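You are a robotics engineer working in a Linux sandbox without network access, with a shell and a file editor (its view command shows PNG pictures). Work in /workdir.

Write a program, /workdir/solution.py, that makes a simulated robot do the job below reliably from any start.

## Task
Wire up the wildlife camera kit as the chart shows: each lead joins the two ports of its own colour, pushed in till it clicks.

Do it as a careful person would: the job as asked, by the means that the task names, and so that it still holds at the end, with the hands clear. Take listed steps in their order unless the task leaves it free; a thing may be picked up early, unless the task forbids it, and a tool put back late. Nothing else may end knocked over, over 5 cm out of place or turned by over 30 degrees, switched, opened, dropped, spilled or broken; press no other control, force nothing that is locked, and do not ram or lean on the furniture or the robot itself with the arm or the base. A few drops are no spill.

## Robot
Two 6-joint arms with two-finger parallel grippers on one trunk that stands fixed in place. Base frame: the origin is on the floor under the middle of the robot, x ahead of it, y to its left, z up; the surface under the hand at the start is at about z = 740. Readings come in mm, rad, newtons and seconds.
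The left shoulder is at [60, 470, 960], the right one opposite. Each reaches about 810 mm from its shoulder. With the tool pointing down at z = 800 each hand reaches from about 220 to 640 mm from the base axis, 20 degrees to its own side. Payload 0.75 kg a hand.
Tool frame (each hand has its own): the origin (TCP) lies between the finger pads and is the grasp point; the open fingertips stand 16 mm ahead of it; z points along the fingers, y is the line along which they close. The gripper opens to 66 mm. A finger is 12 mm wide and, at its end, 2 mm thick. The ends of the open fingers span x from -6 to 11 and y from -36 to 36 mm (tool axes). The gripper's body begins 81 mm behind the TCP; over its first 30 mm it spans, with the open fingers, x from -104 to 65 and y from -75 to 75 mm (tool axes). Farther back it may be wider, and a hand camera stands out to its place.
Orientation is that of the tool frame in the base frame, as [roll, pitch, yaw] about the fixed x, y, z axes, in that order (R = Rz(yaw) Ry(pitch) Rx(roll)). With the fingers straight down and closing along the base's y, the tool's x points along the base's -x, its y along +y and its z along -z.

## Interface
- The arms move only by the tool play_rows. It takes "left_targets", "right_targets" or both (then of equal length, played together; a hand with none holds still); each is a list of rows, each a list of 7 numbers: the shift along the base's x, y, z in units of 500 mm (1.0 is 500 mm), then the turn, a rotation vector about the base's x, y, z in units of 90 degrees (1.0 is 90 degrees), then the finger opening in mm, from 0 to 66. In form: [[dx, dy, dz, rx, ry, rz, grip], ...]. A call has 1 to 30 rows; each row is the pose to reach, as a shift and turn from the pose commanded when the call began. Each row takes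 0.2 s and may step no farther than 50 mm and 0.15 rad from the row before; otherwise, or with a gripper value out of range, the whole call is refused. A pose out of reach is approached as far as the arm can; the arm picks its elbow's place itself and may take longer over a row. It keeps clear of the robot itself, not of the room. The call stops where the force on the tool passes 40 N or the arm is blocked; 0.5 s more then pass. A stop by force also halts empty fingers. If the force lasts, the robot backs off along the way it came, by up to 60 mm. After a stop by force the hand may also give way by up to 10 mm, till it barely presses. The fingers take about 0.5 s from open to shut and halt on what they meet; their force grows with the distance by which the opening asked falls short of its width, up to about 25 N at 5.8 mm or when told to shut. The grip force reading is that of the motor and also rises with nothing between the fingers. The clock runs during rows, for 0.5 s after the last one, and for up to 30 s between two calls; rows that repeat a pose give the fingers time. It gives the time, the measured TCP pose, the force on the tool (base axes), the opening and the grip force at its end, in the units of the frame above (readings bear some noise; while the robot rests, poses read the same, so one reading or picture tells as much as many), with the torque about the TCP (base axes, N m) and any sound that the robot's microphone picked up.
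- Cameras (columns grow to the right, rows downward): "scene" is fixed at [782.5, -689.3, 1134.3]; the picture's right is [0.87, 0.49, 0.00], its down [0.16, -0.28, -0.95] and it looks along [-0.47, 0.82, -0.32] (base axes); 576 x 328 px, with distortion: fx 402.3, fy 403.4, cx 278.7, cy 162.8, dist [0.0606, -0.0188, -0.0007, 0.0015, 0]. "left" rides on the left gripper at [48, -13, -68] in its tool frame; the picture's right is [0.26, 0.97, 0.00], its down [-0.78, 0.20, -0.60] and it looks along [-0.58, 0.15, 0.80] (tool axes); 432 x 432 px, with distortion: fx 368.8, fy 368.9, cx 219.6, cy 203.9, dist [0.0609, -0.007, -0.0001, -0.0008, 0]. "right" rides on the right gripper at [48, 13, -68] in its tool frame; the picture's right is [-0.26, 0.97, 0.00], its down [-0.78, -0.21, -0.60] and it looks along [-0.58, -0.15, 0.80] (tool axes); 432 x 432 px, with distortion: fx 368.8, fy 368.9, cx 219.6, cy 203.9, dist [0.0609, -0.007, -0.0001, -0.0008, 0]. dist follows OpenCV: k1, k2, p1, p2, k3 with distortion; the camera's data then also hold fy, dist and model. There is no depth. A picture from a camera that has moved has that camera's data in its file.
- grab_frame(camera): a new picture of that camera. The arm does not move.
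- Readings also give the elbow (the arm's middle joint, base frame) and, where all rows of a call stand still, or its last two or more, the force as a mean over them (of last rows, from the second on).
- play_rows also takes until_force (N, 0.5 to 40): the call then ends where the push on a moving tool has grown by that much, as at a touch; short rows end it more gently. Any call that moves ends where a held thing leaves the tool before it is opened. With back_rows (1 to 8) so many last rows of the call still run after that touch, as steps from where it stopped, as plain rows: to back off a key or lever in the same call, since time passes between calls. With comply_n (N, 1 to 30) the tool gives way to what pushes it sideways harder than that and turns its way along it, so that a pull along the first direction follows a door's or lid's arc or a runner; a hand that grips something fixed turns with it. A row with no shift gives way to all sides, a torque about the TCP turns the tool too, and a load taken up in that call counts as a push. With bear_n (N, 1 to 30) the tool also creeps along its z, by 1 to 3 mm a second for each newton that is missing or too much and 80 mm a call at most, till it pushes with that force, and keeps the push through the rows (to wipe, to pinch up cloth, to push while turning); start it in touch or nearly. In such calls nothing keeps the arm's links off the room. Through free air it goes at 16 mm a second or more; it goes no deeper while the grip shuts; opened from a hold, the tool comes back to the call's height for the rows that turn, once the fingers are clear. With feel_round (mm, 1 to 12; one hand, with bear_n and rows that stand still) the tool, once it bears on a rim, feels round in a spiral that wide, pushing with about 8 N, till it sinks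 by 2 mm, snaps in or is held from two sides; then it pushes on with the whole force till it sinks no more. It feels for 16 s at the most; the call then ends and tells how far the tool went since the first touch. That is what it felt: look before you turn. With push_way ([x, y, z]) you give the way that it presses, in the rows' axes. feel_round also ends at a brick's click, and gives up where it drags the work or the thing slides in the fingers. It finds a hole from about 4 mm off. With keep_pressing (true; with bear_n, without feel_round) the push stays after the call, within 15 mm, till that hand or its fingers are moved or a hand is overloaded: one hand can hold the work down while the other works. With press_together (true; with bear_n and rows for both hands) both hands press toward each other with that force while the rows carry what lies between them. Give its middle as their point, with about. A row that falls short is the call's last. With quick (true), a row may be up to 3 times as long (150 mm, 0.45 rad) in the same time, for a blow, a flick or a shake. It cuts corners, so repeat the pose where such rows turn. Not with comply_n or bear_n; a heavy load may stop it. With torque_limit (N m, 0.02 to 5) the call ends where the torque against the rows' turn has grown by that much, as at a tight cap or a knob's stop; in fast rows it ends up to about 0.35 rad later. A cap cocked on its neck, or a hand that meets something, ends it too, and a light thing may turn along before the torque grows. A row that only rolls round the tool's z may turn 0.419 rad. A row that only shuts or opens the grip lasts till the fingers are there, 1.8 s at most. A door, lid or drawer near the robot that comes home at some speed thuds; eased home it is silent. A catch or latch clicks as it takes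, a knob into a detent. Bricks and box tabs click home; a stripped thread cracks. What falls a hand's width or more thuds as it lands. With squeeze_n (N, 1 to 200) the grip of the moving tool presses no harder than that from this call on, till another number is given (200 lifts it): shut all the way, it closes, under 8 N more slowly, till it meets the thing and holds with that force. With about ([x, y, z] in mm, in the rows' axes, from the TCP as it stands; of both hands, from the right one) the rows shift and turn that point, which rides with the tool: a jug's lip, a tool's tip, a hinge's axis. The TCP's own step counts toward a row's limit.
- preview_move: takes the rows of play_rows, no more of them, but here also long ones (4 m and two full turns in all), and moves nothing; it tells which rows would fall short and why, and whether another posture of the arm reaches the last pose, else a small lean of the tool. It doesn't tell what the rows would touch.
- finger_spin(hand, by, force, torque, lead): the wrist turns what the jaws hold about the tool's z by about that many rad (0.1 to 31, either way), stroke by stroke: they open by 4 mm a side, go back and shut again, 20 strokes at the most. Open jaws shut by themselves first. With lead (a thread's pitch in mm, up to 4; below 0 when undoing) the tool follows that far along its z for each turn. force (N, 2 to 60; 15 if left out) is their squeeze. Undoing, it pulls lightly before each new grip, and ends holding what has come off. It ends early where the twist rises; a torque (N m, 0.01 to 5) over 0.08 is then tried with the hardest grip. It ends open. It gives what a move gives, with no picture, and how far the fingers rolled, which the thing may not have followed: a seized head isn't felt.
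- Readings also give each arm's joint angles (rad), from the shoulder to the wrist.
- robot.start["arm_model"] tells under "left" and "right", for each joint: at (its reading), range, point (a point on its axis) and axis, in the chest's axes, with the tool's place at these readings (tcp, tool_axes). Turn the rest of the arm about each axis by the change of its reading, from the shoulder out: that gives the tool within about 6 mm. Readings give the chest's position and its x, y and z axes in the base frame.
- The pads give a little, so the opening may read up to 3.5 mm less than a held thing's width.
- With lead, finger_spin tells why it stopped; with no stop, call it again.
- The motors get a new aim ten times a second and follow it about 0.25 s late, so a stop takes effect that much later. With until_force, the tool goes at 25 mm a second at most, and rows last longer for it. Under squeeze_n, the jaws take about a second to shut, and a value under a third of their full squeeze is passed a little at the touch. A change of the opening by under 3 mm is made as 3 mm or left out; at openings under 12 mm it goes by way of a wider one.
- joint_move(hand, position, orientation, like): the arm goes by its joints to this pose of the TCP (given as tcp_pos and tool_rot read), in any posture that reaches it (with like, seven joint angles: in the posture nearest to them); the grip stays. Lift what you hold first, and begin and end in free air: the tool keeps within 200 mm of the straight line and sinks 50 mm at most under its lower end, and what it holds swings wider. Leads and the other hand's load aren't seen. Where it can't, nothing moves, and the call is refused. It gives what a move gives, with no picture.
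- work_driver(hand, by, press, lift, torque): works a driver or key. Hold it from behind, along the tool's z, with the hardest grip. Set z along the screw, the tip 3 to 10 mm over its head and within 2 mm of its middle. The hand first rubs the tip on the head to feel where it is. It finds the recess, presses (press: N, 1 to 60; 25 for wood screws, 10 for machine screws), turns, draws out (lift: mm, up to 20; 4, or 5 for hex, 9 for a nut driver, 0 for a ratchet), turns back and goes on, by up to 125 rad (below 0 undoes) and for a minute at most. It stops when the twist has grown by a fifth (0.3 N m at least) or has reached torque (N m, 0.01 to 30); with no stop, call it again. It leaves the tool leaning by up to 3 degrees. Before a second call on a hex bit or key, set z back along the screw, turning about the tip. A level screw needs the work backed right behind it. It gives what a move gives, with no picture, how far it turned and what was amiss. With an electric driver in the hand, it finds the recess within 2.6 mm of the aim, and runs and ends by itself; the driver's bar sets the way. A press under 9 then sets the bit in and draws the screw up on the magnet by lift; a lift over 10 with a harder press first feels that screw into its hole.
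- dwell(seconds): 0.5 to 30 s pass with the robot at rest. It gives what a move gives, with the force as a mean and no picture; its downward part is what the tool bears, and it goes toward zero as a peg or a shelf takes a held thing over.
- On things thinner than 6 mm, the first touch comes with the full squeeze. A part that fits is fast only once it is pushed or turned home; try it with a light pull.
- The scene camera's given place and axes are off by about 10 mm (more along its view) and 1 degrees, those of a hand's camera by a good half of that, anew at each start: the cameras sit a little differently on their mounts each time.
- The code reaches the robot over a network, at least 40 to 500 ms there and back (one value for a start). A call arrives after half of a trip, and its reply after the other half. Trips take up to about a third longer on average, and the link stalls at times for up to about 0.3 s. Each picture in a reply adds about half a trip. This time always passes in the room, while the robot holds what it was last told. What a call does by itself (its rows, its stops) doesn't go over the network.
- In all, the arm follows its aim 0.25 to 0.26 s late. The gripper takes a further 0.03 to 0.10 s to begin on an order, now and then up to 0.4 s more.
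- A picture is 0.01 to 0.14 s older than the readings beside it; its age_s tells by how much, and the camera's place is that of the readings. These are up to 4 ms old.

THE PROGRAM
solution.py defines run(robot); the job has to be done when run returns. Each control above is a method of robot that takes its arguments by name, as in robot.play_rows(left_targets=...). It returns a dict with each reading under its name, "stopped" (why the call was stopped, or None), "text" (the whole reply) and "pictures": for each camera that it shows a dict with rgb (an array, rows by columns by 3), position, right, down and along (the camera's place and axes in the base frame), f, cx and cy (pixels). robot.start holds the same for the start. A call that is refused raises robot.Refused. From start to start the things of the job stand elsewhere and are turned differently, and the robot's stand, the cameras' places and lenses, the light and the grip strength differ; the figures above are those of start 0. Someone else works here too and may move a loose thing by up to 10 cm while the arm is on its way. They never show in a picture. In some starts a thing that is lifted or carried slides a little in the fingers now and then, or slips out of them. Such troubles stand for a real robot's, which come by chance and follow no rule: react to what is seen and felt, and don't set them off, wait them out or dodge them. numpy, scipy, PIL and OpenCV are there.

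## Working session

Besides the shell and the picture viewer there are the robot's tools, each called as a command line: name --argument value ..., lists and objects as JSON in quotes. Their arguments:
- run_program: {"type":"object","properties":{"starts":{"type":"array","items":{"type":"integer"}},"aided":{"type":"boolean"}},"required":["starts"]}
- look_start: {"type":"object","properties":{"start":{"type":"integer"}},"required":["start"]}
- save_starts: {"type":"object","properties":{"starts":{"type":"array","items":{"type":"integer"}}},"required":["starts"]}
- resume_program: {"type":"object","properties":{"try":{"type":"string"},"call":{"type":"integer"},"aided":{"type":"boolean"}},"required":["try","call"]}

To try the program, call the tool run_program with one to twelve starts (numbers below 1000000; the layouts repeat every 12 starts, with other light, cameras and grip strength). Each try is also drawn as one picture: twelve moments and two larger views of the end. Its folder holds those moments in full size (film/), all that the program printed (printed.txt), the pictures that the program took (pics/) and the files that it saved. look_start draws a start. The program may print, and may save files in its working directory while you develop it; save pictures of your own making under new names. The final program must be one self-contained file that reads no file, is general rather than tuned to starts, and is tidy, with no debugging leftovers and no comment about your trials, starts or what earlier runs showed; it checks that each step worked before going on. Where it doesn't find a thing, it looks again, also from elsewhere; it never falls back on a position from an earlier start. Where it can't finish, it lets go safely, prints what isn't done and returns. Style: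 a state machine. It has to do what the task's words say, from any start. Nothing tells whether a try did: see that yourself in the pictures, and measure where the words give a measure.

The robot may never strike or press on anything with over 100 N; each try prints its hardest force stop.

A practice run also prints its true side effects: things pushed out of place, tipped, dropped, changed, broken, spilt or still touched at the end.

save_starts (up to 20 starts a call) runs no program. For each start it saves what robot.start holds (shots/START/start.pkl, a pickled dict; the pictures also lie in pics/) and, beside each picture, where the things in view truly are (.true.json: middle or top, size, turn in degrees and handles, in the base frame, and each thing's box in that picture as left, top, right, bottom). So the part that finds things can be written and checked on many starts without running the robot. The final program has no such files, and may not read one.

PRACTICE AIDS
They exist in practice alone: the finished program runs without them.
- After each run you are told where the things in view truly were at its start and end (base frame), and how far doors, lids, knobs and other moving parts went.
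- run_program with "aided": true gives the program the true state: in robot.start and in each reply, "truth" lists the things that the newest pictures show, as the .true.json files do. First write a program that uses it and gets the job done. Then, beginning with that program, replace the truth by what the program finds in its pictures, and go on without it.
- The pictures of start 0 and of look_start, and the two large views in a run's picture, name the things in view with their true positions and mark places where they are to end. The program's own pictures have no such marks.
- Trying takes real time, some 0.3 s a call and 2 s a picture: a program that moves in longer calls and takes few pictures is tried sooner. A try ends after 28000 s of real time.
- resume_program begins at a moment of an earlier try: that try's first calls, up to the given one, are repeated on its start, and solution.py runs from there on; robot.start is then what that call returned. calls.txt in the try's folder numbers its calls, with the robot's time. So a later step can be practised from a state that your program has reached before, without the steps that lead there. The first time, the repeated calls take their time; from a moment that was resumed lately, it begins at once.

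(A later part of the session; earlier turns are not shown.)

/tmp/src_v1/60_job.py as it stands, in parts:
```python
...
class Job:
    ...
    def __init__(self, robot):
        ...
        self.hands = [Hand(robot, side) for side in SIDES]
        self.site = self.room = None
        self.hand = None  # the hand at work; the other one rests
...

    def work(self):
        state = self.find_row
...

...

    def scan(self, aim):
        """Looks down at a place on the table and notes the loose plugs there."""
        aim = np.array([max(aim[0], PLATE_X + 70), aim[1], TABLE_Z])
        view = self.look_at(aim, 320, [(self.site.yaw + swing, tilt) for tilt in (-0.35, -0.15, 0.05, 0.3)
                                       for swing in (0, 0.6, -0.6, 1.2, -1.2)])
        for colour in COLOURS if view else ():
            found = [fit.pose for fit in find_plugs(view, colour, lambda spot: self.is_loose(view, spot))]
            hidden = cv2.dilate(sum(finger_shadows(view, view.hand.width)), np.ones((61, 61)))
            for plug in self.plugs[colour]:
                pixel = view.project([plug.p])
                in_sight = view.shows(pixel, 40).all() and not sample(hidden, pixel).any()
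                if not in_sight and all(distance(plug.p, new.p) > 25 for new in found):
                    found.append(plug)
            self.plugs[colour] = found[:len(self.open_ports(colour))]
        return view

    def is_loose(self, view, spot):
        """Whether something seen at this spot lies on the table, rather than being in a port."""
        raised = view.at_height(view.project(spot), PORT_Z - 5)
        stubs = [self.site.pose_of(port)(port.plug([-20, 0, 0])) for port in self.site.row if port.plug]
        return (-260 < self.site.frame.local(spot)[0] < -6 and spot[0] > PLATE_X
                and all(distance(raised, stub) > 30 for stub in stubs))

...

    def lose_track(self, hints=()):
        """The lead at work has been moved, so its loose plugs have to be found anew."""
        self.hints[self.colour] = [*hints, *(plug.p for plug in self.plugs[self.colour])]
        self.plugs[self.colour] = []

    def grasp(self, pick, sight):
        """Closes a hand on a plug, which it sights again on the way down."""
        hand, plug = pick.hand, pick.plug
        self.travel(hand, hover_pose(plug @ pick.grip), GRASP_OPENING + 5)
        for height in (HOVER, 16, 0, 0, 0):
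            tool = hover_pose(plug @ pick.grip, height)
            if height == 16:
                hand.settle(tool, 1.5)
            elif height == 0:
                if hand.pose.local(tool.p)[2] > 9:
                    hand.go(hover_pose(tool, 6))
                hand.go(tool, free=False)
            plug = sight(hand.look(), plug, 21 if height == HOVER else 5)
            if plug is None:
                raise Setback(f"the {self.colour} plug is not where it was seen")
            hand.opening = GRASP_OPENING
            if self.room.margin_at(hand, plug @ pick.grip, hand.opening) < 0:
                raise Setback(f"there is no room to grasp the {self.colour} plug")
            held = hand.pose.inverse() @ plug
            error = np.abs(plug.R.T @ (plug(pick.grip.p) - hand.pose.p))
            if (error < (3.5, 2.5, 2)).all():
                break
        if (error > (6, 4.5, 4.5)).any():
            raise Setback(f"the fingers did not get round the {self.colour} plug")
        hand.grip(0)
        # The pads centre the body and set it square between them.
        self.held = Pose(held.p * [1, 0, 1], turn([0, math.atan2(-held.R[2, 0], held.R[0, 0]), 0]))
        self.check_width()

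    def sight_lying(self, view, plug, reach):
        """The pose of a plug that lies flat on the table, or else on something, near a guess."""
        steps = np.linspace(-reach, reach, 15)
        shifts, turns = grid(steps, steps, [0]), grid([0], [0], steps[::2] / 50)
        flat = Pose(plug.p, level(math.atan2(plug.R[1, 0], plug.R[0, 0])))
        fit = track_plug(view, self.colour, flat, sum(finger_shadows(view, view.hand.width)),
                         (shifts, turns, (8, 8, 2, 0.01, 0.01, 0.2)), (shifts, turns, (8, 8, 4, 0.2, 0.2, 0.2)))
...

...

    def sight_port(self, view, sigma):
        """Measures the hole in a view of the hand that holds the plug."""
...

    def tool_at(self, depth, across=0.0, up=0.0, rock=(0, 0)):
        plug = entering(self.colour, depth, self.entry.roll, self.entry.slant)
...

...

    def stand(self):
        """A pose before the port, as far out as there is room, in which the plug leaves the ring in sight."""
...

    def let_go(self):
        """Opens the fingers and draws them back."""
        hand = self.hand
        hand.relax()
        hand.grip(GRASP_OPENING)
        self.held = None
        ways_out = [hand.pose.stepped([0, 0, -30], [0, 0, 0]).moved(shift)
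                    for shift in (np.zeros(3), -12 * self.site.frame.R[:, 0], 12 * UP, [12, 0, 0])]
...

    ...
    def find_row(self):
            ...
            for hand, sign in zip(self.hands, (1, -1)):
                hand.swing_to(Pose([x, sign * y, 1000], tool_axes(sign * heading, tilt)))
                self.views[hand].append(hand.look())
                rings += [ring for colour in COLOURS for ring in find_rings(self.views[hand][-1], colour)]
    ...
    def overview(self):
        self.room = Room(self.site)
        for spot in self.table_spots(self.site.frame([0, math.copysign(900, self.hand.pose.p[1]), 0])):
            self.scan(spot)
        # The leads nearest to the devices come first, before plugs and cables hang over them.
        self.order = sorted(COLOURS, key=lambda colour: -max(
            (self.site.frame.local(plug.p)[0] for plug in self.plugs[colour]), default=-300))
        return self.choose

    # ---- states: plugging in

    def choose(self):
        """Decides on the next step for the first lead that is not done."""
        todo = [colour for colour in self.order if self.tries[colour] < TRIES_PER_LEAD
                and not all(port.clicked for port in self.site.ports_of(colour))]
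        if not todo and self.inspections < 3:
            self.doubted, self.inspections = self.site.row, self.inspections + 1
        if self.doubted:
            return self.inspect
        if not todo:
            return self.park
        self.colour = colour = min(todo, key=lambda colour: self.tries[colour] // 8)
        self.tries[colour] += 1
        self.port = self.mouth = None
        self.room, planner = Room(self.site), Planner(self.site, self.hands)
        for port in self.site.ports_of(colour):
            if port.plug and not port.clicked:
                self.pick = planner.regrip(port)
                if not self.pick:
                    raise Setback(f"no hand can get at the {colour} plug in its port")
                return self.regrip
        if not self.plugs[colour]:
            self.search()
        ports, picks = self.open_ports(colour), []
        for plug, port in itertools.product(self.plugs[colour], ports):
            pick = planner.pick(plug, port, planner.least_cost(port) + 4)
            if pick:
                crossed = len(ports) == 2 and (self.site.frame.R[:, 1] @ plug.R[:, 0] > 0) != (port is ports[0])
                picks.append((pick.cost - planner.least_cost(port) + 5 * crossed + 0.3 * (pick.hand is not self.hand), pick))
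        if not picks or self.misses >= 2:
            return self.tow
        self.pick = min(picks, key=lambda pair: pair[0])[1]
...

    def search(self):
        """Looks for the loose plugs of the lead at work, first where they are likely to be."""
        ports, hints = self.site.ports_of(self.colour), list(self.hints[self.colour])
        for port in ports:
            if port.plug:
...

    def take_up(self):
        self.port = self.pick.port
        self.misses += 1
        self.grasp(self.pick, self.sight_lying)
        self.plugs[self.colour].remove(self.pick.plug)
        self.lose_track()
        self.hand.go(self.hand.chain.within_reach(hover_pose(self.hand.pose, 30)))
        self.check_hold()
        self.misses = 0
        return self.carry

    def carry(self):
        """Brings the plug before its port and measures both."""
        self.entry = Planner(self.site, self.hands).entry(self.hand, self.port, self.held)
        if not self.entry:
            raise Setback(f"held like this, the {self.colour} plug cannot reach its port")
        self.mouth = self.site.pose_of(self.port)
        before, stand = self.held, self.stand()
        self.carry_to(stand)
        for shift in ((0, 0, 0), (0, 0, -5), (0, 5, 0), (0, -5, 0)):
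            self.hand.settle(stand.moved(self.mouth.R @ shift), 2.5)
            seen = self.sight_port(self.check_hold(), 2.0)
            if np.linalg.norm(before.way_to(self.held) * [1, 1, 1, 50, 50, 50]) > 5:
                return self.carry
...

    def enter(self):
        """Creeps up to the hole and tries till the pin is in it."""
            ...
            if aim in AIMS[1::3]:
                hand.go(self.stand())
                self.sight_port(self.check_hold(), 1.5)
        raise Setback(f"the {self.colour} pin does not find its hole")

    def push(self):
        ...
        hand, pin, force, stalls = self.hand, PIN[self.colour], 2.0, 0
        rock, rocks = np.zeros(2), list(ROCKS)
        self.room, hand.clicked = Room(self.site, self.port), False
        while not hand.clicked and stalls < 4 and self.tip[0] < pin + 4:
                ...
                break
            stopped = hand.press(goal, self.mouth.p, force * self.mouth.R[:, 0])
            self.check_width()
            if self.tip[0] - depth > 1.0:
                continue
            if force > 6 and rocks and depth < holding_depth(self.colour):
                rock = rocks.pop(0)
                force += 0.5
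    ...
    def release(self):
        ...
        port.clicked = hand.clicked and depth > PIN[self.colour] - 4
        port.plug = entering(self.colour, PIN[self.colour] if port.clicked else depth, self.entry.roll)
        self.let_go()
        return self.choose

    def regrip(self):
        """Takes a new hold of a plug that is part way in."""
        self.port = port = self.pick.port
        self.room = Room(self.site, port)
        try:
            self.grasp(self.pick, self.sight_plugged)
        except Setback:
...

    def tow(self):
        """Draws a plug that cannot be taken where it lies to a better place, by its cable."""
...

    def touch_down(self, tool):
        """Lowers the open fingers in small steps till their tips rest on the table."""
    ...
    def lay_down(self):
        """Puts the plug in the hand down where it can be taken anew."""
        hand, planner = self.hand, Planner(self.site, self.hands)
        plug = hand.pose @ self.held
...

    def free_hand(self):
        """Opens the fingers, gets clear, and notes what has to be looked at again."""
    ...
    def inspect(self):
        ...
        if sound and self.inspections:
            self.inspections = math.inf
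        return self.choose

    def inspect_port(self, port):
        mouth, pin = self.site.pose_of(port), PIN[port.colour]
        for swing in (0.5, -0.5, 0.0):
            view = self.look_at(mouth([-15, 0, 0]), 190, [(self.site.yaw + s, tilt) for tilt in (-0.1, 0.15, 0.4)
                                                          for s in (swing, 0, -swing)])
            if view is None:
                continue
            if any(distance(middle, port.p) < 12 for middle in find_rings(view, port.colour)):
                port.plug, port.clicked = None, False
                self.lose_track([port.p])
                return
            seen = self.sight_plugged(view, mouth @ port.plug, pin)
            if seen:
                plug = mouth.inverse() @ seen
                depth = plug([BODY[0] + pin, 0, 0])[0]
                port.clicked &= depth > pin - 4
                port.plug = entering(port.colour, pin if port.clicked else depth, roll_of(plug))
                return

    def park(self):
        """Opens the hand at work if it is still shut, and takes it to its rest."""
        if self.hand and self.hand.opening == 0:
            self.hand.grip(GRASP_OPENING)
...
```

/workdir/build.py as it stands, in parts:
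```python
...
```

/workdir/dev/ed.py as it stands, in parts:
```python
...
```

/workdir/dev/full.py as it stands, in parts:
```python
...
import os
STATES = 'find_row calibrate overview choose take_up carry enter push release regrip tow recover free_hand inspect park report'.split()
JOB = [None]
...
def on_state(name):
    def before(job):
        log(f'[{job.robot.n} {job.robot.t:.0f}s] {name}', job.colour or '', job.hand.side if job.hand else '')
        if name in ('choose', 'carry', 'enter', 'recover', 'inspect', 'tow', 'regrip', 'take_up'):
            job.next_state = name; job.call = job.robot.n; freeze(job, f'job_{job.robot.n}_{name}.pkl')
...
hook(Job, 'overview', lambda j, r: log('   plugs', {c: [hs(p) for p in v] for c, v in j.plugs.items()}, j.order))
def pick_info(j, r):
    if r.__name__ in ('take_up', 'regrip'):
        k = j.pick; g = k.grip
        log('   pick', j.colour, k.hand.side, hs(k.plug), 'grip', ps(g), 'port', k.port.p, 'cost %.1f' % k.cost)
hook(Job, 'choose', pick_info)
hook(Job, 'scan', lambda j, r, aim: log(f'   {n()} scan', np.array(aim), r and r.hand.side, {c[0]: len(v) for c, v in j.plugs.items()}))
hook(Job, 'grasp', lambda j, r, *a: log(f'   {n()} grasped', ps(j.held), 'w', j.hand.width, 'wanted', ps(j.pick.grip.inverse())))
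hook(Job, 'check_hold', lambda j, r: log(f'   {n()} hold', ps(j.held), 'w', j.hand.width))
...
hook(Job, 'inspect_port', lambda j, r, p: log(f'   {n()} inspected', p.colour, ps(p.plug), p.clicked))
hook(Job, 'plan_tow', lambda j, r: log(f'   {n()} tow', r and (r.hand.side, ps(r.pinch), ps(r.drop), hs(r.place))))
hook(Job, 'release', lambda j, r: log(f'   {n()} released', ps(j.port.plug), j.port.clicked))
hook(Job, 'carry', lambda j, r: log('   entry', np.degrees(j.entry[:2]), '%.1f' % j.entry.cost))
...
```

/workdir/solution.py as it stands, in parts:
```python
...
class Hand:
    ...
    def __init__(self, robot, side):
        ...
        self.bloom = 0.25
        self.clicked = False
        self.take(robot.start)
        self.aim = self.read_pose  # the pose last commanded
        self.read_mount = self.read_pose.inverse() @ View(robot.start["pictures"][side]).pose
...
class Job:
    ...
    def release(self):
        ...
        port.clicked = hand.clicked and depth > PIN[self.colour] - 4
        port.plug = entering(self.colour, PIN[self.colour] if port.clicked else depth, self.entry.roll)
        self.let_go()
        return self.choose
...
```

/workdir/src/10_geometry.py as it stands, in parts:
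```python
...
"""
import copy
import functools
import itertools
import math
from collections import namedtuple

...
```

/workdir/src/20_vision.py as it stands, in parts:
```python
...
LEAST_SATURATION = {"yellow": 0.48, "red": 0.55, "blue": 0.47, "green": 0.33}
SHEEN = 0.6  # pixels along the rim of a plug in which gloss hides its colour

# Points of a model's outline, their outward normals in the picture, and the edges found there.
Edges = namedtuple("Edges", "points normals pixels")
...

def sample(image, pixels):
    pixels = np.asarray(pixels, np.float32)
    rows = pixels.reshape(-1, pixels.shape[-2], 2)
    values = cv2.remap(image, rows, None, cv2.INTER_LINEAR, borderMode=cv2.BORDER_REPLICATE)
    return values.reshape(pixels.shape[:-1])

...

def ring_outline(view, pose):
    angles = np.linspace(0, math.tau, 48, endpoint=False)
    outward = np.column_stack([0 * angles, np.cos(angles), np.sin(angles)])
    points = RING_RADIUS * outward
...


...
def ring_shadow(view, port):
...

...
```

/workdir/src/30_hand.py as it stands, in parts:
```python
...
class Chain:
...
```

```bash
cd /workdir; python3 - <<'E'
exec(open('dev/ed.py').read())
with Ed('30') as e:
    e.rep("""+ [0.1, -0.1]).T""","""+ [0.03, -0.03]).T""")
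    e.rep("self.low[[2, 4]] = 0.45, 0.25","self.low[[2, 4]] = 0.48, 0.28")
with Ed('50') as e:
    e.rep("spare=0.08","spare=0.06")
with Ed('55') as e:
    e.rep("(40, 1.6), (50, 3))","(39, 1.6), (46, 2.6))")
    e.rep("""                elif halfway and cost + 4 < best[0] and self.grasp_cost(hand, plug @ grip_pose(0.2, -3)) < 1:
""","""                elif halfway and cost + 4 < best[0] and any(
                        self.grasp_cost(hand, plug @ grip_pose(0, -3, half=half)) < 1 for half in (0, math.pi)):
""")
with Ed('20') as e:
    e.rep('''def sample(image, pixels):
    pixels = np.asarray(pixels, np.float32)
''','''def sample(image, pixels):
    pixels = np.asarray(pixels, np.float32)
    if not pixels.size:
        return np.zeros(pixels.shape[:-1])
''')
    e.rep('''def ring_outline(view, pose):
    angles = np.linspace(0, math.tau, 48, endpoint=False)
    outward = np.column_stack([0 * angles, np.cos(angles), np.sin(angles)])
    points = RING_RADIUS * outward
    return points, outward_normals(view, pose, points, np.cross([1, 0, 0], outward), outward)
''','''def ring_outline(view, pose):
    points = RING_RADIUS * CIRCLE
    return points, outward_normals(view, pose, points, np.cross([1, 0, 0], CIRCLE), CIRCLE)
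''')
    e.rep('''    angles = np.linspace(0, math.tau, 16, endpoint=False)
    rim = port((RING_RADIUS + 1.5) * np.column_stack([0 * angles, np.cos(angles), np.sin(angles)]))
''','''    rim = port((RING_RADIUS + 1.5) * CIRCLE)
''')
    e.rep('''hides its colour
''','''hides its colour
CIRCLE = np.array([(0, math.cos(k * math.tau / 48), math.sin(k * math.tau / 48)) for k in range(48)])
''')
with Ed('60') as e:
    e.span("        self.site = self.room = None","    def work(self):",'''        self.site = self.room = self.planner = None
        self.hand = None  # the hand at work; the other one rests
        self.colour = self.port = None  # the lead and the port at work
        self.held = None  # the pose of the plug in that hand, in the tool frame
        self.mouth = None  # the pose of that port as that hand sees it
        self.plan = self.entry = None  # how the lead is taken, and how the port is entered
        self.order = COLOURS
        self.views = {hand: [] for hand in self.hands}
        self.plugs = {colour: [] for colour in COLOURS}  # loose plugs as last seen
        self.cables = dict.fromkeys(COLOURS, NO_POINTS)  # points of the cables as last seen
        self.hints = {colour: [] for colour in COLOURS}  # where lost plugs are likely to be
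        self.tries = Counter()  # steps begun, by lead
        self.used = Counter()  # steps begun since a plug last went in, by lead and kind
        self.doubted = []  # ports that have to be looked at
        self.inspections = 0

''')
    e.span("    def scan(self, aim):","    def is_loose",'''    def scan(self, aim):
        """Looks down at a place on the table and notes the loose plugs and the cables there."""
        aim = np.array([max(aim[0], PLATE_X + 70), aim[1], TABLE_Z])
        view = self.look_at(aim, 320, [(self.site.yaw + swing, tilt) for tilt in (-0.35, -0.15, 0.05, 0.3)
                                       for swing in (0, 0.6, -0.6, 1.2, -1.2)])
        if view is None:
            return
        hidden = cv2.dilate(sum(finger_shadows(view, view.hand.width)), np.ones((31, 31)))

        def in_sight(points, margin):
            return view.shows(view.project(points), margin) & (sample(hidden, view.project(points)) == 0)

        for colour in COLOURS:
            found = [fit.pose for fit in find_plugs(view, colour, lambda spot: self.is_loose(view, spot))]
            kept = [plug for plug in self.plugs[colour] if not in_sight(plug(plug_points(colour)), 20).all()
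                    and all(distance(plug.p, new.p) > 25 for new in found)]
            self.plugs[colour] = (found + kept)[:len(self.open_ports(colour))]
            old, new = self.cables[colour], find_cable(view, colour, self.plugs[colour])
            new = new[self.site.frame.local(new)[:, 0] < -3]
            self.cables[colour] = np.concatenate([old[~in_sight(old, 8)], new[in_sight(new, 8)]])

''')
    e.span("    def lose_track(self","    def sight_lying",'''    def lose_track(self, hints=()):
        """The lead at work may have moved, so its loose plugs have to be found anew."""
        colour, fresh = self.colour, [*hints, *(plug.p for plug in self.plugs[self.colour])]
        stale = [hint for hint in self.hints[colour] if all(distance(hint, spot) > 80 for spot in fresh)]
        self.hints[colour], self.plugs[colour], self.cables[colour] = (fresh + stale)[:3], [], NO_POINTS

    def grasp(self, sight):
        """Closes a hand on a plug as planned, and sights the plug again on the way down."""
        hand, plug, grip = self.plan[:3]
        self.travel(hand, hover_pose(plug @ grip), GRASP_OPENING + 5)
        for height in (HOVER, 16, 0, 0, 0):
            tool = hover_pose(plug @ grip, height)
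            if height == 16:
                hand.settle(tool, 1.5)
            elif height == 0:
                if hand.pose.local(tool.p)[2] > 9:
                    hand.go(hover_pose(tool, 6))
                hand.go(tool, free=False)
            plug = sight(hand.look(), plug, 21 if height == HOVER else 5)
            if plug is None:
                raise Setback(f"the {self.colour} plug is not where it was seen")
            hand.opening = GRASP_OPENING
            if self.room.margin_at(hand, plug @ grip, hand.opening) < 0:
                raise Setback(f"there is no room to grasp the {self.colour} plug")
            error = np.abs(plug.R.T @ (plug(grip.p) - hand.pose.p))
            if (error < (3.5, 2.5, 2)).all():
                break
        if (error > (6, 4.5, 4.5)).any():
            raise Setback(f"the fingers did not get round the {self.colour} plug")
        held = hand.pose.inverse() @ plug
        hand.grip(0)
        # The pads centre the body and set it square between them.
        along, across = unit(held.R[:, 0] * [1, 0, 1]), [0, np.sign(held.R[1, 1]), 0]
        self.held = Pose(held.p * [1, 0, 1], np.column_stack([along, across, np.cross(along, across)]))
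        self.check_width()

    def lift(self):
        """Grasps a lying plug and lifts it off the table."""
        self.grasp(self.sight_lying)
        self.plugs[self.colour].remove(self.plan.handle)
        self.lose_track()
        self.room = Room(self.site, tether=self.planner.tether(self.colour))
        self.hand.go(self.hand.chain.within_reach(hover_pose(self.hand.pose, 30)))
        self.check_width()

    def set_down(self, place):
        tool = place.moved(2 * UP) @ self.held.inverse()
        self.carry_to(tool.moved(30 * UP))
        self.hand.go(tool.moved(8 * UP))
        self.hand.go(tool, free=False)

''')
    e.span("    def sight_port(self","    def tool_at",'''    def hand_shadow(self, view):
        """What the fingers and the plug between them hide."""
        plug = view.shadow((view.tool @ self.held)(plug_points(self.colour)))
        return cv2.dilate(sum(finger_shadows(view, 2 * BODY[1]), plug), np.ones((7, 7)))

    def sight_port(self, view, sigma):
        """Measures the hole in a view of the hand that holds the plug."""
        mouth = track_ring(view, self.colour, self.mouth, sigma, self.hand_shadow(view))
        self.mouth = mouth or self.mouth
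        return mouth is not None

''')
    e.span("    def stand(self):","    def let_go",'''    def stands(self, view):
        """A few poses before the port in which there is room and the ring shows past the hand."""
        hidden, rim = self.hand_shadow(view), self.mouth(RING_RADIUS * CIRCLE)
        load, rated = self.held(np.concatenate([plug_points(self.colour), TAIL])), []
        for spot in grid((-24, -16, -10, -6), range(-18, 19, 6), (-12, -6, 0, 8)):
            tool = self.tool_at(*spot)
            pixels = view.project(view.tool(tool.local(rim)))
            seen = np.mean(view.shows(pixels) & (sample(hidden, pixels) < 0.5))
            rated.append((np.linalg.norm(spot[1:]) / 80 - spot[0] / 400 - min(seen, 0.7)
                          + tightness(self.room.margin_at(self.hand, tool, 0, load)) / 10, tool))
        return [tool for cost, tool in sorted(rated, key=lambda pair: pair[0])[:4] if cost < math.inf]

''')
    e.rep('''        self.room = Room(self.site)
        for spot in self.table_spots(self.site.frame([0, math''','''        self.room, self.planner = Room(self.site), Planner(self.site, self.hands)
        for spot in self.table_spots(self.site.frame([0, math''')
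    e.span("        self.room, planner = Room(self.site), Planner(self.site, self.hands)\n        for port in self.site.ports_of(colour):","    def search(self)",'''        self.room = Room(self.site)
        for port in self.site.ports_of(colour):
            if port.plug and not port.clicked:
                self.plan = self.planner.regrip(port)
                if not self.plan:
                    raise Setback(f"no hand can get at the {colour} plug in its port")
                return self.regrip
        return self.examine

    def examine(self):
        """Finds the loose ends of the lead at work and decides what to do with which."""
        self.search()
        ports = self.open_ports(self.colour)
        plugs = sorted(self.plugs[self.colour], key=lambda plug: -self.site.frame.local(plug.p)[1])
        bodies = [plug(grid(range(-14, 15, 2), (-5, 0, 5), [0])) for plug in itertools.chain(*self.plugs.values())]
        self.planner.clutter = np.concatenate([*self.cables.values(), *bodies])
        steps = []
        for k, plug in enumerate(plugs):
            own = ports[k:k + 1] if len(plugs) == 2 else ports
            # The end goes first that leaves less slack, which might push the other one about.
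            slack = max(0, SPAN[self.colour] - distance(own[0].p, plugs[-1 - k].p)) if len(plugs) == 2 else 0
            steps += [(cost + slack / 120, state, plan) for cost, state, plan in self.steps_for(plug, own)[:1]]
        if not steps:
            self.plan = self.tow_blindly(ports)
            return self.tow
        # A plug that has to be towed goes first, as long as the lead lies loose.
        towing = [step for step in steps if step[1] == self.tow and self.used[self.colour, "tow"] < 2]
        _, state, self.plan = min(towing or steps, key=lambda step: step[0])
        self.used[self.colour, state.__name__] += 1
        return state

    def steps_for(self, plug, ports):
        """What can be done with a plug, as (cost, state, plan); what was tried before costs more."""
        planner, steps = self.planner, []
        for state, base, weight, make_plan in (
                (self.take_up, 0.0, 1.0, lambda: cheapest(planner.pick(plug, port) for port in ports)),
                (self.shift, 3.0, 0.6, lambda: planner.shift(plug, ports)),
                (self.tow, 4.5, 0.6, lambda: planner.tow(plug, ports, self.cables[self.colour]))):
            base += 2.5 * self.used[self.colour, state.__name__]
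            plan = all(base < step[0] for step in steps) and make_plan()
            if plan:
                steps.append((base + weight * plan.cost, state, plan))
        return sorted(steps, key=lambda step: step[0])

    def tow_blindly(self, ports):
        """A plan to tow the far stretch of a cable whose plug is out of sight or out of reach."""
        for spot in self.table_spots(ports[0].p):
            self.scan(spot)
        cable = self.cables[self.colour]
        for end in cable[np.argsort(-distance(cable, ports[0].p))][:600:100]:
            plug = pointing(end, 2 * end - cable[distance(cable, end) < 25].mean(0))
            plan = self.planner.tow(plug, ports, cable, sure=False)
            if plan:
                return plan
        raise Setback(f"no hand can get at the {self.colour} lead")

''')
    e.rep('''where they are likely to be."""
''','''where they are likely to be."""
        self.lose_track()
''')
    e.span("    def take_up(self):","    def enter(self):",'''    def take_up(self):
        self.port = self.plan.goal
        self.lift()
        return self.carry

    def carry(self):
        """Brings the plug before its port and measures both."""
        view = self.check_hold()
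        self.entry = self.planner.entry(self.hand, self.port, self.held)
        if not self.entry:
            raise Setback(f"held like this, the {self.colour} plug cannot reach its port")
        self.mouth, before = self.site.pose_of(self.port), self.held
        for stand in self.stands(view):
            self.carry_to(stand)
            self.hand.settle(stand, 2.5)
            seen = self.sight_port(self.check_hold(), 2.0)
            if np.linalg.norm(before.way_to(self.held) * [1, 1, 1, 50, 50, 50]) > 5:
                return self.carry
            if seen:
                return self.enter
        raise Setback(f"the {self.colour} port is not in sight")

''')
    e.rep('''                hand.go(self.stand())
                self.sight_port(self.check_hold(), 1.5)
''','''                for stand in self.stands(self.check_hold())[:1]:
                    hand.settle(stand, 2.5)
                    self.sight_port(self.check_hold(), 1.5)
''')
    e.rep('''            stopped = hand.press(goal''','''            if depth > pin - 1.5 and force > sliding + 10:
                self.port.bottomed = True
                break
            stopped = hand.press(goal''')
    e.rep('''            if self.tip[0] - depth > 1.0:
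                continue
''','''            if self.tip[0] - depth > 1.0:
                sliding = max(force, 8.0)
                continue
''')
    e.rep('''        rock, rocks = np.zeros(2), list(ROCKS)
''','''        rock, rocks, sliding = np.zeros(2), list(ROCKS), 15.0
''')
    e.rep('''                self.port.bottomed = True
''','''                hand.clicked = True  # it is all the way in and goes no deeper, so it clicked before
''')
    e.rep('''else depth, self.entry.roll)
        self.let_go()
''','''else depth, self.entry.roll)
        self.planner = Planner(self.site, self.hands)
        if port.clicked:
            self.used.clear()
        self.let_go()
''')
    e.rep("self.port = port = self.pick.port","self.port = port = self.plan.goal")
    e.rep("self.grasp(self.pick, self.sight_plugged)","self.grasp(self.sight_plugged)")
    e.span("    def tow(self):","    def touch_down",'''    def shift(self):
        """Puts a plug down in a place from which it can be taken to its port."""
        self.lift()
        self.set_down(self.plan.goal)
        return self.leave

    def tow(self):
        """Pinches the cable behind a plug that cannot be grasped, and draws it to a better place."""
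        hand, piece, grip, goal = self.plan[:4]
        self.travel(hand, hover_pose(piece @ grip), PINCH_OPENING)
        for height in (HOVER, 20):
            hand.settle(hover_pose(piece @ grip, height), 2)
            piece = track_cable(hand.look(), self.colour, piece)
            if piece is None or self.room.margin_at(hand, piece @ grip, PINCH_OPENING) < 0:
                raise Setback(f"the {self.colour} cable is not where it was seen")
        self.touch_down(piece @ grip)
        hand.grip(0)
        hand.go(hand.chain.within_reach(hover_pose(hand.pose, 20)))
        if not 1.2 < hand.width < 5:
            raise Setback(f"the fingers did not get the {self.colour} cable alone")
        self.room = Room(self.site, tether=self.plan.tether)
        hand.follow(self.room.route(hand, hand.chain.within_reach((goal @ grip).moved(25 * UP + 15 * goal.R[:, 0]))))
        hand.go((goal @ grip).moved(5 * UP), free=False)
        return self.leave

    def leave(self):
        """Lets go of a lead that has been moved."""
        self.lose_track([self.plan.goal.p])
        self.used[self.colour, "take_up"] = 0
        self.let_go()
        return self.choose

''')
    e.rep('''                break
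        hand.relax()

    # ---- states: troubles''','''                break
        hand.press(hand.pose.moved(-1.2 * UP), hand.pose.p, np.zeros(3))

    # ---- states: troubles''')
    e.span("        hand, planner = self.hand, Planner(self.site, self.hands)","    def free_hand",'''        plug = self.hand.pose @ self.held
        if plug.p[2] > LYING_Z + 12:
            _, place = self.planner.put_down(self.hand, self.held.inverse(), plug, self.site.ports_of(self.colour)
                                             if self.port is None else [self.port])
            self.set_down(place or self.room.clearing(pointing(plug.p, plug([1, 0, 0])).at_height(LYING_Z)))

''')
    e.rep('''            self.inspections = math.inf
        return self.choose
''','''            self.inspections = math.inf
        self.planner = Planner(self.site, self.hands)
        return self.choose
''')
    e.span("    def inspect_port(self, port):","    def park",'''    def inspect_port(self, port):
        """A plug counts as drawn out only if none of several views shows it home."""
        mouth, pin, depths = self.site.pose_of(port), PIN[port.colour], []
        for swing in (0.5, -0.5, 0.0):
            view = self.look_at(mouth([-15, 0, 0]), 190, [(self.site.yaw + s, tilt) for tilt in (-0.1, 0.15, 0.4)
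                                                          for s in (swing, 0, -swing)])
            if view and any(distance(middle, port.p) < 12 for middle in find_rings(view, port.colour)):
                port.plug, port.clicked = None, False
                self.lose_track([port.p])
                return
            seen = view and self.sight_plugged(view, mouth @ port.plug, pin)
            if seen:
                plug = mouth.inverse() @ seen
                depths.append((plug([BODY[0] + pin, 0, 0])[0], roll_of(plug)))
                if max(depths)[0] > pin - 3:
                    break
        if depths:
            depth, roll = max(depths)
            port.clicked &= depth > pin - 4.5
            port.plug = entering(port.colour, pin if port.clicked else depth, roll)

''')
    e.rep('''                hand.swing_to(Pose([x, sign * y, 1000], tool_axes(sign * heading, tilt)))
''','''                with contextlib.suppress(self.robot.Refused):
                    hand.swing_to(Pose([x, sign * y, 1000], tool_axes(sign * heading, tilt)))
''')
with Ed('10') as e:
    e.rep("import copy\n","import contextlib\nimport copy\n"); e.rep("import namedtuple","import Counter, namedtuple")
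with Ed('full.py') as e:
    e.rep("choose take_up","choose examine shift leave take_up")
    e.rep("'tow', 'regrip', 'take_up')","'tow', 'regrip', 'take_up', 'shift')")
    e.span("def pick_info","hook(Job, 'scan'",'''def pick_info(j, r):
    if r.__name__ in ('take_up', 'regrip', 'shift', 'tow'):
        k = j.plan; g = k.grip; R = g.R
        tilt = math.degrees(math.asin(R[0, 2])); roll = math.degrees(math.atan2(R[1, 2], -R[2, 2]))
        log('   plan', r.__name__, j.colour, k.hand.side, hs(k.handle), 't%.0f r%.0f %s a%.0f' % (tilt, roll, 'rev' if R[0, 0] > 0 else '', g(PAD)[0]), '->', k.goal.p, 'h%.0f' % math.degrees(k.goal.heading) if isinstance(k.goal, Pose) else '', 'cost %.1f' % k.cost, '| plugs', [hs(p) for p in j.plugs[j.colour]])
hook(Job, 'choose', pick_info); hook(Job, 'examine', pick_info)
''')
    e.rep("r and r.hand.side, {c[0]","j.hand.side, {c[0]")
    e.rep("j.pick.grip","j.plan.grip")
    e.span("hook(Job, 'plan_tow'","hook(Job, 'release'","""_cable = track_cable
def track_cable(view, colour, guess):
    r = _cable(view, colour, guess); log(f'     {n()} cable', ps(r and guess.inverse() @ r)); return r
hook(Job, 'touch_down', lambda j, r, t: log(f'   {n()} touched', t.local(j.hand.pose.p), 'F', j.hand.force))
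""")
E
sed -n '/def push/,/def release/p' src/60_job.py; export OMP_NUM_THREADS=1; python3 dev/c4.py 2 10 2>&1 | cut -c1-150
```

```text
    def push(self):
        """Pushes along the pin till it clicks: rocking where it jams, and harder where it is tight."""
        hand, pin, force, stalls = self.hand, PIN[self.colour], 2.0, 0
        rock, rocks, sliding = np.zeros(2), list(ROCKS), 15.0
        self.room, hand.clicked = Room(self.site, self.port), False
        while not hand.clicked and stalls < 4 and self.tip[0] < pin + 4:
            depth, across, up = self.tip
            self.port.plug = entering(self.colour, min(depth, pin), self.entry.roll)
            goal = self.tool_at(depth + (4 if force < 6 else 2), across / 2, up / 2, rock)
            if pin - 3 > depth > holding_depth(self.colour) and self.room.margin_at(hand, goal, 0) < LEAST_MARGIN:
                break
            if depth > pin - 1.5 and force > sliding + 10:
                hand.clicked = True  # it is all the way in and goes no deeper, so it clicked before
                break
            stopped = hand.press(goal, self.mouth.p, force * self.mouth.R[:, 0])
            self.check_width()
            if self.tip[0] - depth > 1.0:
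                sliding = max(force, 8.0)
                continue
            if force > 6 and rocks and depth < holding_depth(self.colour):
                rock = rocks.pop(0)
                force += 0.5
            elif stopped or force >= MOST_PUSH or np.linalg.norm(hand.force) > 37:
                rock, stalls = ROCKS[stalls] / 2, stalls + 1
            else:
                force = min(force + 2.5, MOST_PUSH)
        return self.release

    def release(self):
2 21s
 y l20/-3 l20/-8 | [215 324] - S - 1s T l2.9 0s L104 | [420 -27] l0.0
 r l20/-8 l20/-8 | [219 196] l2.3 | [476  17] l0.0
 b r39/-8 r39/-8 | [251  82] r0.0 | [ 471 -137] r0.0
 g r39/-8 r39/-8 | [256 239] l3.4 | [514 -64] - S r1.5 0s T l1.9 0s L43
10 23s
 y l20/3 r30/-8 | [206 259] - S - 1s T l7.4 2s L124 | [403 -90] r0.0
 r r30/-8 r30/-8 | [232 156] l0.9 | [445 -69] r0.0
 b r20/-8 r20/-8 | [269 -31] r0.0 | [ 503 -234] r0.0
 g r20/-8 r30/-8 | [314 177] - S l3.7 1s T l2.9 1s L43 | [ 558 -152] r0.8
```

```bash
cd /workdir; python3 - <<'E'
exec(open('dev/ed.py').read())
with Ed('60') as e:
    e.rep("rock, rocks, sliding = np.zeros(2), list(ROCKS), 15.0","rock, rocks = np.zeros(2), list(ROCKS)")
    e.rep("                sliding = max(force, 8.0)\n","")
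    e.rep("""            if depth > pin - 1.5 and force > sliding + 10:
                hand.clicked = True  # it is all the way in and goes no deeper, so it clicked before
""","""            if self.port.bottomed and depth > pin - 2.5 and force > 20:
                hand.clicked = True  # it has stayed home, so it cannot click again
""")
    e.rep("""        port.plug = entering(self.colour, PIN[self.colour] if port.clicked else depth, self.entry.roll)
""","""        port.bottomed |= port.clicked or depth > PIN[self.colour] - 1.5
        port.plug = entering(self.colour, PIN[self.colour] if port.clicked else depth, self.entry.roll)
""")
    e.rep("port.plug, port.clicked = None, False","port.plug, port.clicked, port.bottomed = None, False, False")
with Ed('40') as e:
    e.rep("        self.clicked = False\n","        self.clicked = False\n        self.bottomed = False  # whether that plug has ever been all the way in\n")
E
python3 build.py full; python3 -m pyflakes solution.py 2>&1 | head
```

```text
python3.13: No module named pyflakes
```

run_program --starts '[0,2]' --aided true

```text
start 0: the program ran to its end; ended at 1178 s after 628 calls; force stops 0; side effects: none; picture: runs/026_start0/film.png
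truly, at the start (base frame, mm): blue lead middle [337.0, -89.0, 744.0]; blue plug middle [224.0, 20.0, 747.0], turned -47.0 degrees; blue plug middle [450.0, -197.0, 747.0], turned -44.0 degrees; yellow lead middle [371.0, -44.0, 743.0]; yellow plug middle [228.0, 116.0, 747.0], turned -55.0 degrees; yellow plug middle [515.0, -204.0, 747.0], turned -48.0 degrees; red lead middle [365.0, 113.0, 744.0]; red plug middle [258.0, 239.0, 747.0], turned -53.0 degrees; red plug middle [474.0, -10.0, 747.0], turned -56.0 degrees; green lead middle [497.0, 3.0, 743.0]; green plug middle [363.0, 161.0, 747.0], turned -58.0 degrees; green plug middle [638.0, -149.0, 747.0], turned -50.0 degrees; wiring chart middle [641.0, 300.0, 873.0], turned -34.0 degrees
truly, at the end (base frame, mm): blue lead middle [451.0, -43.0, 766.0]; blue plug middle [453.0, 66.0, 776.0], turned 30.0 degrees; blue plug middle [563.0, -45.0, 776.0], turned -165.0 degrees; yellow lead middle [252.0, 160.0, 760.0]; yellow plug middle [230.0, 301.0, 776.0], turned 135.0 degrees; yellow plug middle [393.0, 137.0, 776.0], turned 135.0 degrees; red lead middle [320.0, 130.0, 757.0]; red plug middle [318.0, 212.0, 776.0], turned -38.0 degrees; red plug middle [426.0, 105.0, 776.0], turned 135.0 degrees; green lead middle [497.0, 3.0, 743.0]; green plug middle [363.0, 160.0, 747.0], turned -55.0 degrees; green plug middle [637.0, -149.0, 747.0], turned -55.0 degrees; wiring chart middle [641.0, 300.0, 873.0], turned -34.0 degrees
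Setback in tow: the green cable is not where it was seen
Setback in tow: the fingers did not get the green cable alone
Setback in tow: the fingers did not get the green cable alone
Setback in tow: the green cable is not where it was seen
Setback in tow: the green cable is not where it was seen
Setback in tow: the green cable is not where it was seen
Setback in tow: the fingers did not get the green cable alone
Setback in tow: the fingers did not get the green cable alone
Setback in tow: the green cable is not where it was seen
watchdog
calls 628 sim 1178 real 1118 s cpu 107

start 2: the program ran to its end; ended at 529 s after 354 calls; force stops 1, the hardest at 40 N; side effects: none; picture: runs/026_start2/film.png
truly, at the start (base frame, mm): blue lead middle [361.0, -27.0, 744.0]; blue plug middle [250.0, 84.0, 747.0], turned -49.0 degrees; blue plug middle [472.0, -138.0, 747.0], turned -45.0 degrees; yellow lead middle [317.0, 149.0, 743.0]; yellow plug middle [424.0, -36.0, 747.0], turned -65.0 degrees; red lead middle [349.0, 106.0, 746.0]; red plug middle [218.0, 206.0, 747.0], turned -83.0 degrees; red plug middle [483.0, 9.0, 747.0], turned -49.0 degrees; green lead middle [389.0, 91.0, 743.0]; green plug middle [254.0, 240.0, 748.0], turned -33.0 degrees; green plug middle [515.0, -66.0, 747.0], turned -53.0 degrees
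truly, at the end (base frame, mm): blue lead middle [361.0, -28.0, 744.0]; blue plug middle [250.0, 83.0, 747.0], turned -48.0 degrees; blue plug middle [472.0, -138.0, 747.0], turned -42.0 degrees; yellow lead middle [345.0, 87.0, 759.0]; yellow plug middle [368.0, -23.0, 749.0], turned 170.0 degrees; yellow plug middle [393.0, 208.0, 776.0], turned 161.0 degrees; red lead middle [347.0, 67.0, 746.0]; red plug middle [208.0, 153.0, 747.0], turned -13.0 degrees; red plug middle [499.0, 5.0, 747.0], turned -37.0 degrees; green lead middle [480.0, -26.0, 750.0]; green plug middle [311.0, 89.0, 747.0], turned 90.0 degrees; green plug middle [651.0, -63.0, 776.0], turned -145.0 degrees
Setback in take_up: the yellow plug is not where it was seen
Setback in take_up: the yellow plug is not where it was seen
Setback in take_up: the yellow plug is not where it was seen
Setback in tow: the yellow cable is not where it was seen
Setback in shift: there is no room to grasp the yellow plug
Setback in carry: held like this, the yellow plug cannot reach its port
Setback in regrip: the green plug is not where it was seen
Setback in carry: held like this, the green plug cannot reach its port
Setback in shift: there is no room to grasp the green plug
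watchdog
calls 354 sim 529 real 599 s cpu 47
```

```bash
cd /workdir; dev/lg.sh 026_start0 50 130 'scan|tip |sight|hold|\] (enter|push|release|carry|choose|examine|recover|free_hand)' | cut -c1-200; echo; dev/lg.sh 026_start2 45 400 'scan|tip |sight|\] (enter|push|release|choose|examine|recover|free_hand|leave)' | cut -c1-190
```

```text
 plugs {'yellow': ['[238.6 111.4 748.8]h132', '[514.6 -192.8 747.5]h-47'], 'red': ['[267.9 234.3 748.1]h126', '[472 2.5 748.3]h-50'], 'blue': ['[230.1 21.2 748.7]h136', '[455.5 -192.3 748.1]h-44'], 'g
 plan tow green right [580.9 -82.6 742.5]h-42 t15 r16 a-1 -> [486.6 -97.2 740.1] h-13 cost 3.9 | plugs ['[641.5 -143.8 747.9]h-44', '[368.6 162.3 748.6]h130']
[74 162s] tow green left
 80 cable [0 0.3 0]r[0 0 -2.7]
>> Setback in tow: the green cable is not where it was seen
 plan tow green right [559.7 -62.7 742.5]h-44 t15 r16 a-1 -> [458.2 -69.1 740.1] h-19 cost 4.3 | plugs ['[641.7 -143.7 747.8]h-44', '[368 162.6 748.5]h130']
[109 248s] tow green left
 117 cable [0 -0.1 0]r[0 0 0.9]
 121 cable [0 -0.1 0]r[0 0 0.3]
 128 touched [0.7 -1 -0.4] F [-6.3 -4.2 7.2]
>> Setback in tow: the fingers did not get the green cable alone

 plugs {'yellow': ['[222.2 326.4 748.3]h126', '[422 -27.4 747.6]h-54'], 'red': ['[230 200.8 748.8]h141', '[479.4 13.7 747.5]h-35'], 'blue': ['[256.7 81.8 748]h135', '[474.8 -137.1 748.4]h-45
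 plan take_up yellow left [421.2 -28.7 748.8]h-55 t20 r0 a-8 -> [401.6 209.8 776.1] cost 0.0 | plugs ['[421.2 -28.7 748.8]h-55', '[222 326.5 748.5]h126']
[50 70s] take_up yellow left
 52 track [-2.7 -0.7 -1.7]r[-0.4 0.2 0] sh 0.98 n 43 rms 0.32
 57 track [1.9 -0.2 -1.4]r[0.2 0.2 0.1] sh 1.00 n 47 rms 0.26
 60 track [0.2 0.2 -0.1]r[0.3 0.3 -0.1] sh 1.00 n 51 rms 0.22
 61 grasped [-2.9 0 16.2]r[0 -159.9 0] w 13.8 wanted [-3.2 0 15.5]r[0 -160 0]
[62 88s] carry yellow left
 63 track [0.3 0.1 -0]r[0.4 0.1 0.3] sh 1.00 n 36 rms 0.28
 63 hold [-3.2 0.1 16.4]r[-0.4 -159.9 0.6] w 13.8
 66 track [-0.1 -0 0]r[0.1 0 0] sh 1.00 n 36 rms 0.33
 66 hold [-3.1 0 16.3]r[-0.3 -159.8 0.8] w 13.8
 entry [0 0] 2.6
 !![87 play_rows] heard: snap
 91 released [-15 0 0]r[0 0 0] True
 plan shift yellow left [221.7 331.7 748.2]h133 t30 r-8 rev a-2 -> [245.8 126 747.5] h135 cost 5.7 | plugs ['[221.7 331.7 748.2]h133']
[93 123s] shift yellow left
 95 track [-0.9 1.4 -0.1]r[0.1 -0 -0.6] sh 1.00 n 39 rms 0.20
 98 track [-0.4 0.3 -0.4]r[0.2 0 0.1] sh 1.00 n 39 rms 0.26
 101 track [0.2 0.2 -0.3]r[0.4 -0.1 -0] sh 0.91 n 40 rms 0.26
 102 grasped [2.7 -0 13.4]r[174 0 46.1] w 13.8 wanted [2.5 -0.6 13.9]r[-166.4 -3.1 -44.6]
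 plan take_up yellow left [216.5 107.2 747.2]h-166 t20 r0 a-3 -> [239.6 374.6 776.1] cost 0.0 | plugs ['[216.5 107.2 747.2]h-166']
[111 152s] take_up yellow left
 114 track [-0.8 0 4.7]r[-17.9 14.8 -1.1] sh 1.00 n 43 rms 0.14
 119 track [-1.9 1.8 0.1]r[0.1 0.1 3.2] sh 0.69 n 31 rms 0.55
 122 track None
>> Setback in take_up: the yellow plug is not where it was seen
 plan take_up yellow left [216.7 107.7 746.6]h-164 t20 r0 a-3 -> [239.6 374.6 776.1] cost 0.0 | plugs ['[216.7 107.7 746.6]h-164']
[128 180s] take_up yellow left
 131 track [-0.3 0.5 4.9]r[-18.1 14.5 -3.2] sh 1.00 n 42 rms 0.15
 134 track [-1.6 1.6 -0.7]r[-0 0.1 3.6] sh 0.69 n 31 rms 0.51
 137 track None
>> Setback in take_up: the yellow plug is not where it was seen
 plan take_up yellow left [216.5 107.6 746.8]h-165 t20 r0 a-3 -> [239.6 374.6 776.1] cost 0.0 | plugs ['[216.5 107.6 746.8]h-165']
[143 206s] take_up yellow left
 146 track [-0.8 0.3 4.7]r[-18.1 14.3 -2.3] sh 1.00 n 42 rms 0.15
 150 track [-1.9 1.9 -0]r[-0 0.1 3.5] sh 0.67 n 30 rms 0.48
 153 track [3 -1.7 0.6]r[-17.9 19.4 -0] sh 0.76 n 31 rms 0.23
 155 track [-3.5 1.8 0.9]r[0.6 0.1 3.3] sh 0.55 n 26 rms 0.64
 157 track None
>> Setback in take_up: the yellow plug is not where it was seen
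 plan tow yellow left [259.8 123.8 742.5]h-154 t0 r0 a1 -> [379.5 33.2 742.5] h155 cost 2.0 | plugs ['[216.8 107.9 746.5]h-165']
[163 237s] tow yellow left
 167 cable None
>> Setback in tow: the yellow cable is not where it was seen
 plan shift yellow left [216.6 107.8 746.5]h-165 t15 r0 a-2 -> [351.4 61.7 747.5] h-45 cost 1.7 | plugs ['[216.6 107.8 746.5]h-165']
[173 259s] shift yellow left
 176 track [-0.2 0.8 5.2]r[-18.2 14.7 -2.5] sh 1.00 n 44 rms 0.16
 179 track [-1.2 1.6 -1]r[-0 0.1 3.8] sh 0.73 n 32 rms 0.54
 182 track [2.1 -1.3 0.6]r[-18 14.1 -1.6] sh 0.94 n 48 rms 0.22
 184 track [-2.5 1.4 -0.5]r[0.1 0 3.8] sh 0.64 n 30 rms 0.56
 186 track [-3.3 -2.2 9.7]r[-17.1 36.3 3.5] sh 0.61 n 19 rms 0.49
>> Setback in shift: there is no room to grasp the yellow plug
 plan take_up yellow left [216.2 107.8 746.5]h-165 t20 r0 a-3 -> [239.6 374.6 776.1] cost 0.1 | plugs ['[216.2 107.8 746.5]h-165']
[192 289s] take_up yellow left
 195 track [-0.8 0.7 5]r[-18.2 14.7 -2.9] sh 1.00 n 41 rms 0.14
 197 track [-2 1.7 -0.1]r[-0.1 0 3.4] sh 0.71 n 32 rms 0.53
 200 track [3.2 -2.1 -0.6]r[-18.3 14 -0.9] sh 1.00 n 51 rms 0.33
 202 track [-3.3 1.8 0.5]r[0.2 0 3.8] sh 0.61 n 30 rms 0.53
 204 track [-0.2 -1.9 2.6]r[-17.2 19 0.4] sh 0.70 n 35 rms 0.43
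 205 grasped [0.2 -0 12.5]r[0 -141.5 0] w 14.0 wanted [1.5 0 13.8]r[0 -160 0]
[206 310s] carry yellow left
 207 track [4.5 -0.3 -3]r[-0.2 -6.4 -0.6] sh 1.00 n 32 rms 0.25
 207 hold [-1.5 -0.3 17.6]r[0.7 -147.9 -0.5] w 14.0
>> Setback in carry: held like this, the yellow plug cannot reach its port
 plan shift green right [517.4 -68.3 748.7]h-48 t0 r8 a-2 -> [526.8 -158.7 747.5] h-45 cost 1.6 | plugs ['[517.4 -68.3 748.7]h-48', '[215.7 204.5 747.3]h127']
[218 332s] shift green left
 222 track [0.7 2 -2]r[-0.1 0.1 -1.1] sh 1.00 n 40 rms 0.18
 224 track [-0.6 -0 1.4]r[-0.7 0 0.2] sh 0.98 n 42 rms 0.36
 227 track [0.5 0.2 -1.2]r[-0.2 0.2 -0.1] sh 1.00 n 44 rms 0.25
 229 track [0.1 0.2 0]r[-0.1 0.2 -0] sh 0.95 n 42 rms 0.34
 230 grasped [2.2 -0 11.9]r[0 -180 0] wanted [1 -0.5 12.3]r[0 179.6 12.6]
 plan take_up green right [529.4 -159.6 747.2]h-45 t39 r0 a-8 -> [663.9 -55.8 776.2] cost 0.0 | plugs ['[260.5 147.2 747.3]h133', '[529.4 -159.6 747.2]h-45']
[244 381s] take_up green left
 248 track [0.6 -1.4 -1.6]r[-0.1 0 -0.6] sh 1.00 n 38 rms 0.37
 251 track [-0.4 0.2 0.4]r[-0.2 -0.1 -0.1] sh 0.91 n 40 rms 0.47
 254 track [-0.2 0.1 -0]r[-0.4 -0.2 -1] sh 0.82 n 36 rms 0.39
 255 grasped [-1.2 0 18.1]r[0 -141.1 0] wanted [-0.4 0 17.5]r[0 -141 0]
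[256 397s] carry green right
 257 track None
 257 hold [-1.2 0 18.1]r[0 -141.1 0]
 260 track [0.1 0 0.3]r[-0.2 0 0.1] sh 1.00 n 21 rms 0.32
 260 hold [-1.4 0 17.9]r[-0.1 -141 -0.2]
 entry [0 0] 0.0
 278 released [-18.3 0 0]r[0 0 0] False
 plan regrip green right [650.9 -68.6 776.2]h45 t46 r0 a3 -> [663.9 -55.8 776.2] cost 7.2 | plugs []
[278 422s] regrip green right
 280 track [-2.4 0.1 0.2]r[-0.2 -0 -0] sh 1.00 n 16 rms 0.28
 283 track [0.4 0.1 -0.1]r[-1.2 -0 -0] sh 0.88 n 14 rms 0.57
 286 track [2.5 -0.1 -1.6]r[5.6 -0 -0] sh 1.00 n 14 rms 0.24
 288 track None
>> Setback in regrip: the green plug is not where it was seen
[291 433s] inspect green right
 293 track [-1.7 -0.9 1.4]r[-8.8 0 -0] sh 1.00 n 14 rms 0.31
 295 track [-2 1.9 0.9]r[2.6 0 0] sh 1.00 n 18 rms 0.26
 297 track [-2.2 0.3 0.3]r[3.3 0 -0] sh 1.00 n 12 rms 0.35
 297 inspected green [-20 0 0]r[-8.8 0 0] False
 plan regrip green right [649.7 -69.8 776.2]h45 t39 r0 a-8 -> [663.9 -55.8 776.2] cost 2.1 | plugs []
[297 441s] regrip green right
 299 track [0.5 -0.3 1.1]r[11.5 0 0] sh 1.00 n 16 rms 0.19
 302 track [-1.6 0.4 0.7]r[-2.3 0 0] sh 1.00 n 17 rms 0.34
 305 track [2 0.1 -0.7]r[0.2 -0 -0] sh 1.00 n 14 rms 0.21
 306 grasped [-4.2 -0 18]r[0 -141 0] w 14.0 wanted [-2.3 0 15.2]r[0 -141 0]
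 !![313 play_rows] stopped in row 2 (right hand): limit at 40 N
 !![314 play_rows] heard: snap
 318 released [-15 0 0]r[0.4 0 0] True
 plan take_up green right [307.1 91.9 747.3]h147 t39 r-16 a-8 -> [498.8 111.7 775.9] cost 4.7 | plugs ['[307.1 91.9 747.3]h147']
[322 471s] take_up green left
 327 track [12.6 -0.7 -3.7]r[-12.8 8.2 -8.4] sh 0.80 n 28 rms 0.54
 329 track [-11.8 -1 2.9]r[-0.1 0.7 7.5] sh 0.78 n 39 rms 0.50
 331 track [5 -0.3 -1.2]r[-0.1 -0.1 0.8] sh 0.60 n 27 rms 0.51
 332 grasped [-1.1 0 21.5]r[0 -142 0] w 14.0 wanted [0.3 1.6 18.4]r[7 -139.8 19.7]
[333 495s] carry green right
 334 track [16 -0.5 -8.5]r[-0.1 -67.1 -0.1] sh 0.81 n 26 rms 0.47
 334 hold [-8.5 -0.5 38]r[-0 150.9 0.1] w 14.0
>> Setback in carry: held like this, the green plug cannot reach its port
 plan shift green right [322.3 84.7 747.7]h149 t0 r-8 a-2 -> [435.7 -23.8 747.5] h90 cost 4.3 | plugs ['[322.3 84.7 747.7]h149']
[340 508s] shift green right
 343 track [4.6 0.2 -0.2]r[-0 0 2.1] sh 0.87 n 34 rms 0.39
 348 track [0.7 0.2 -0.7]r[0.7 0.3 -0.3] sh 0.88 n 38 rms 0.52
 351 track [-0.1 -1.7 -1.4]r[0.3 0.3 -3] sh 0.82 n 36 rms 0.65
>> Setback in shift: there is no room to grasp the green plug
>> watchdog
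>> calls 354 sim 529 real 599 s cpu 47
```

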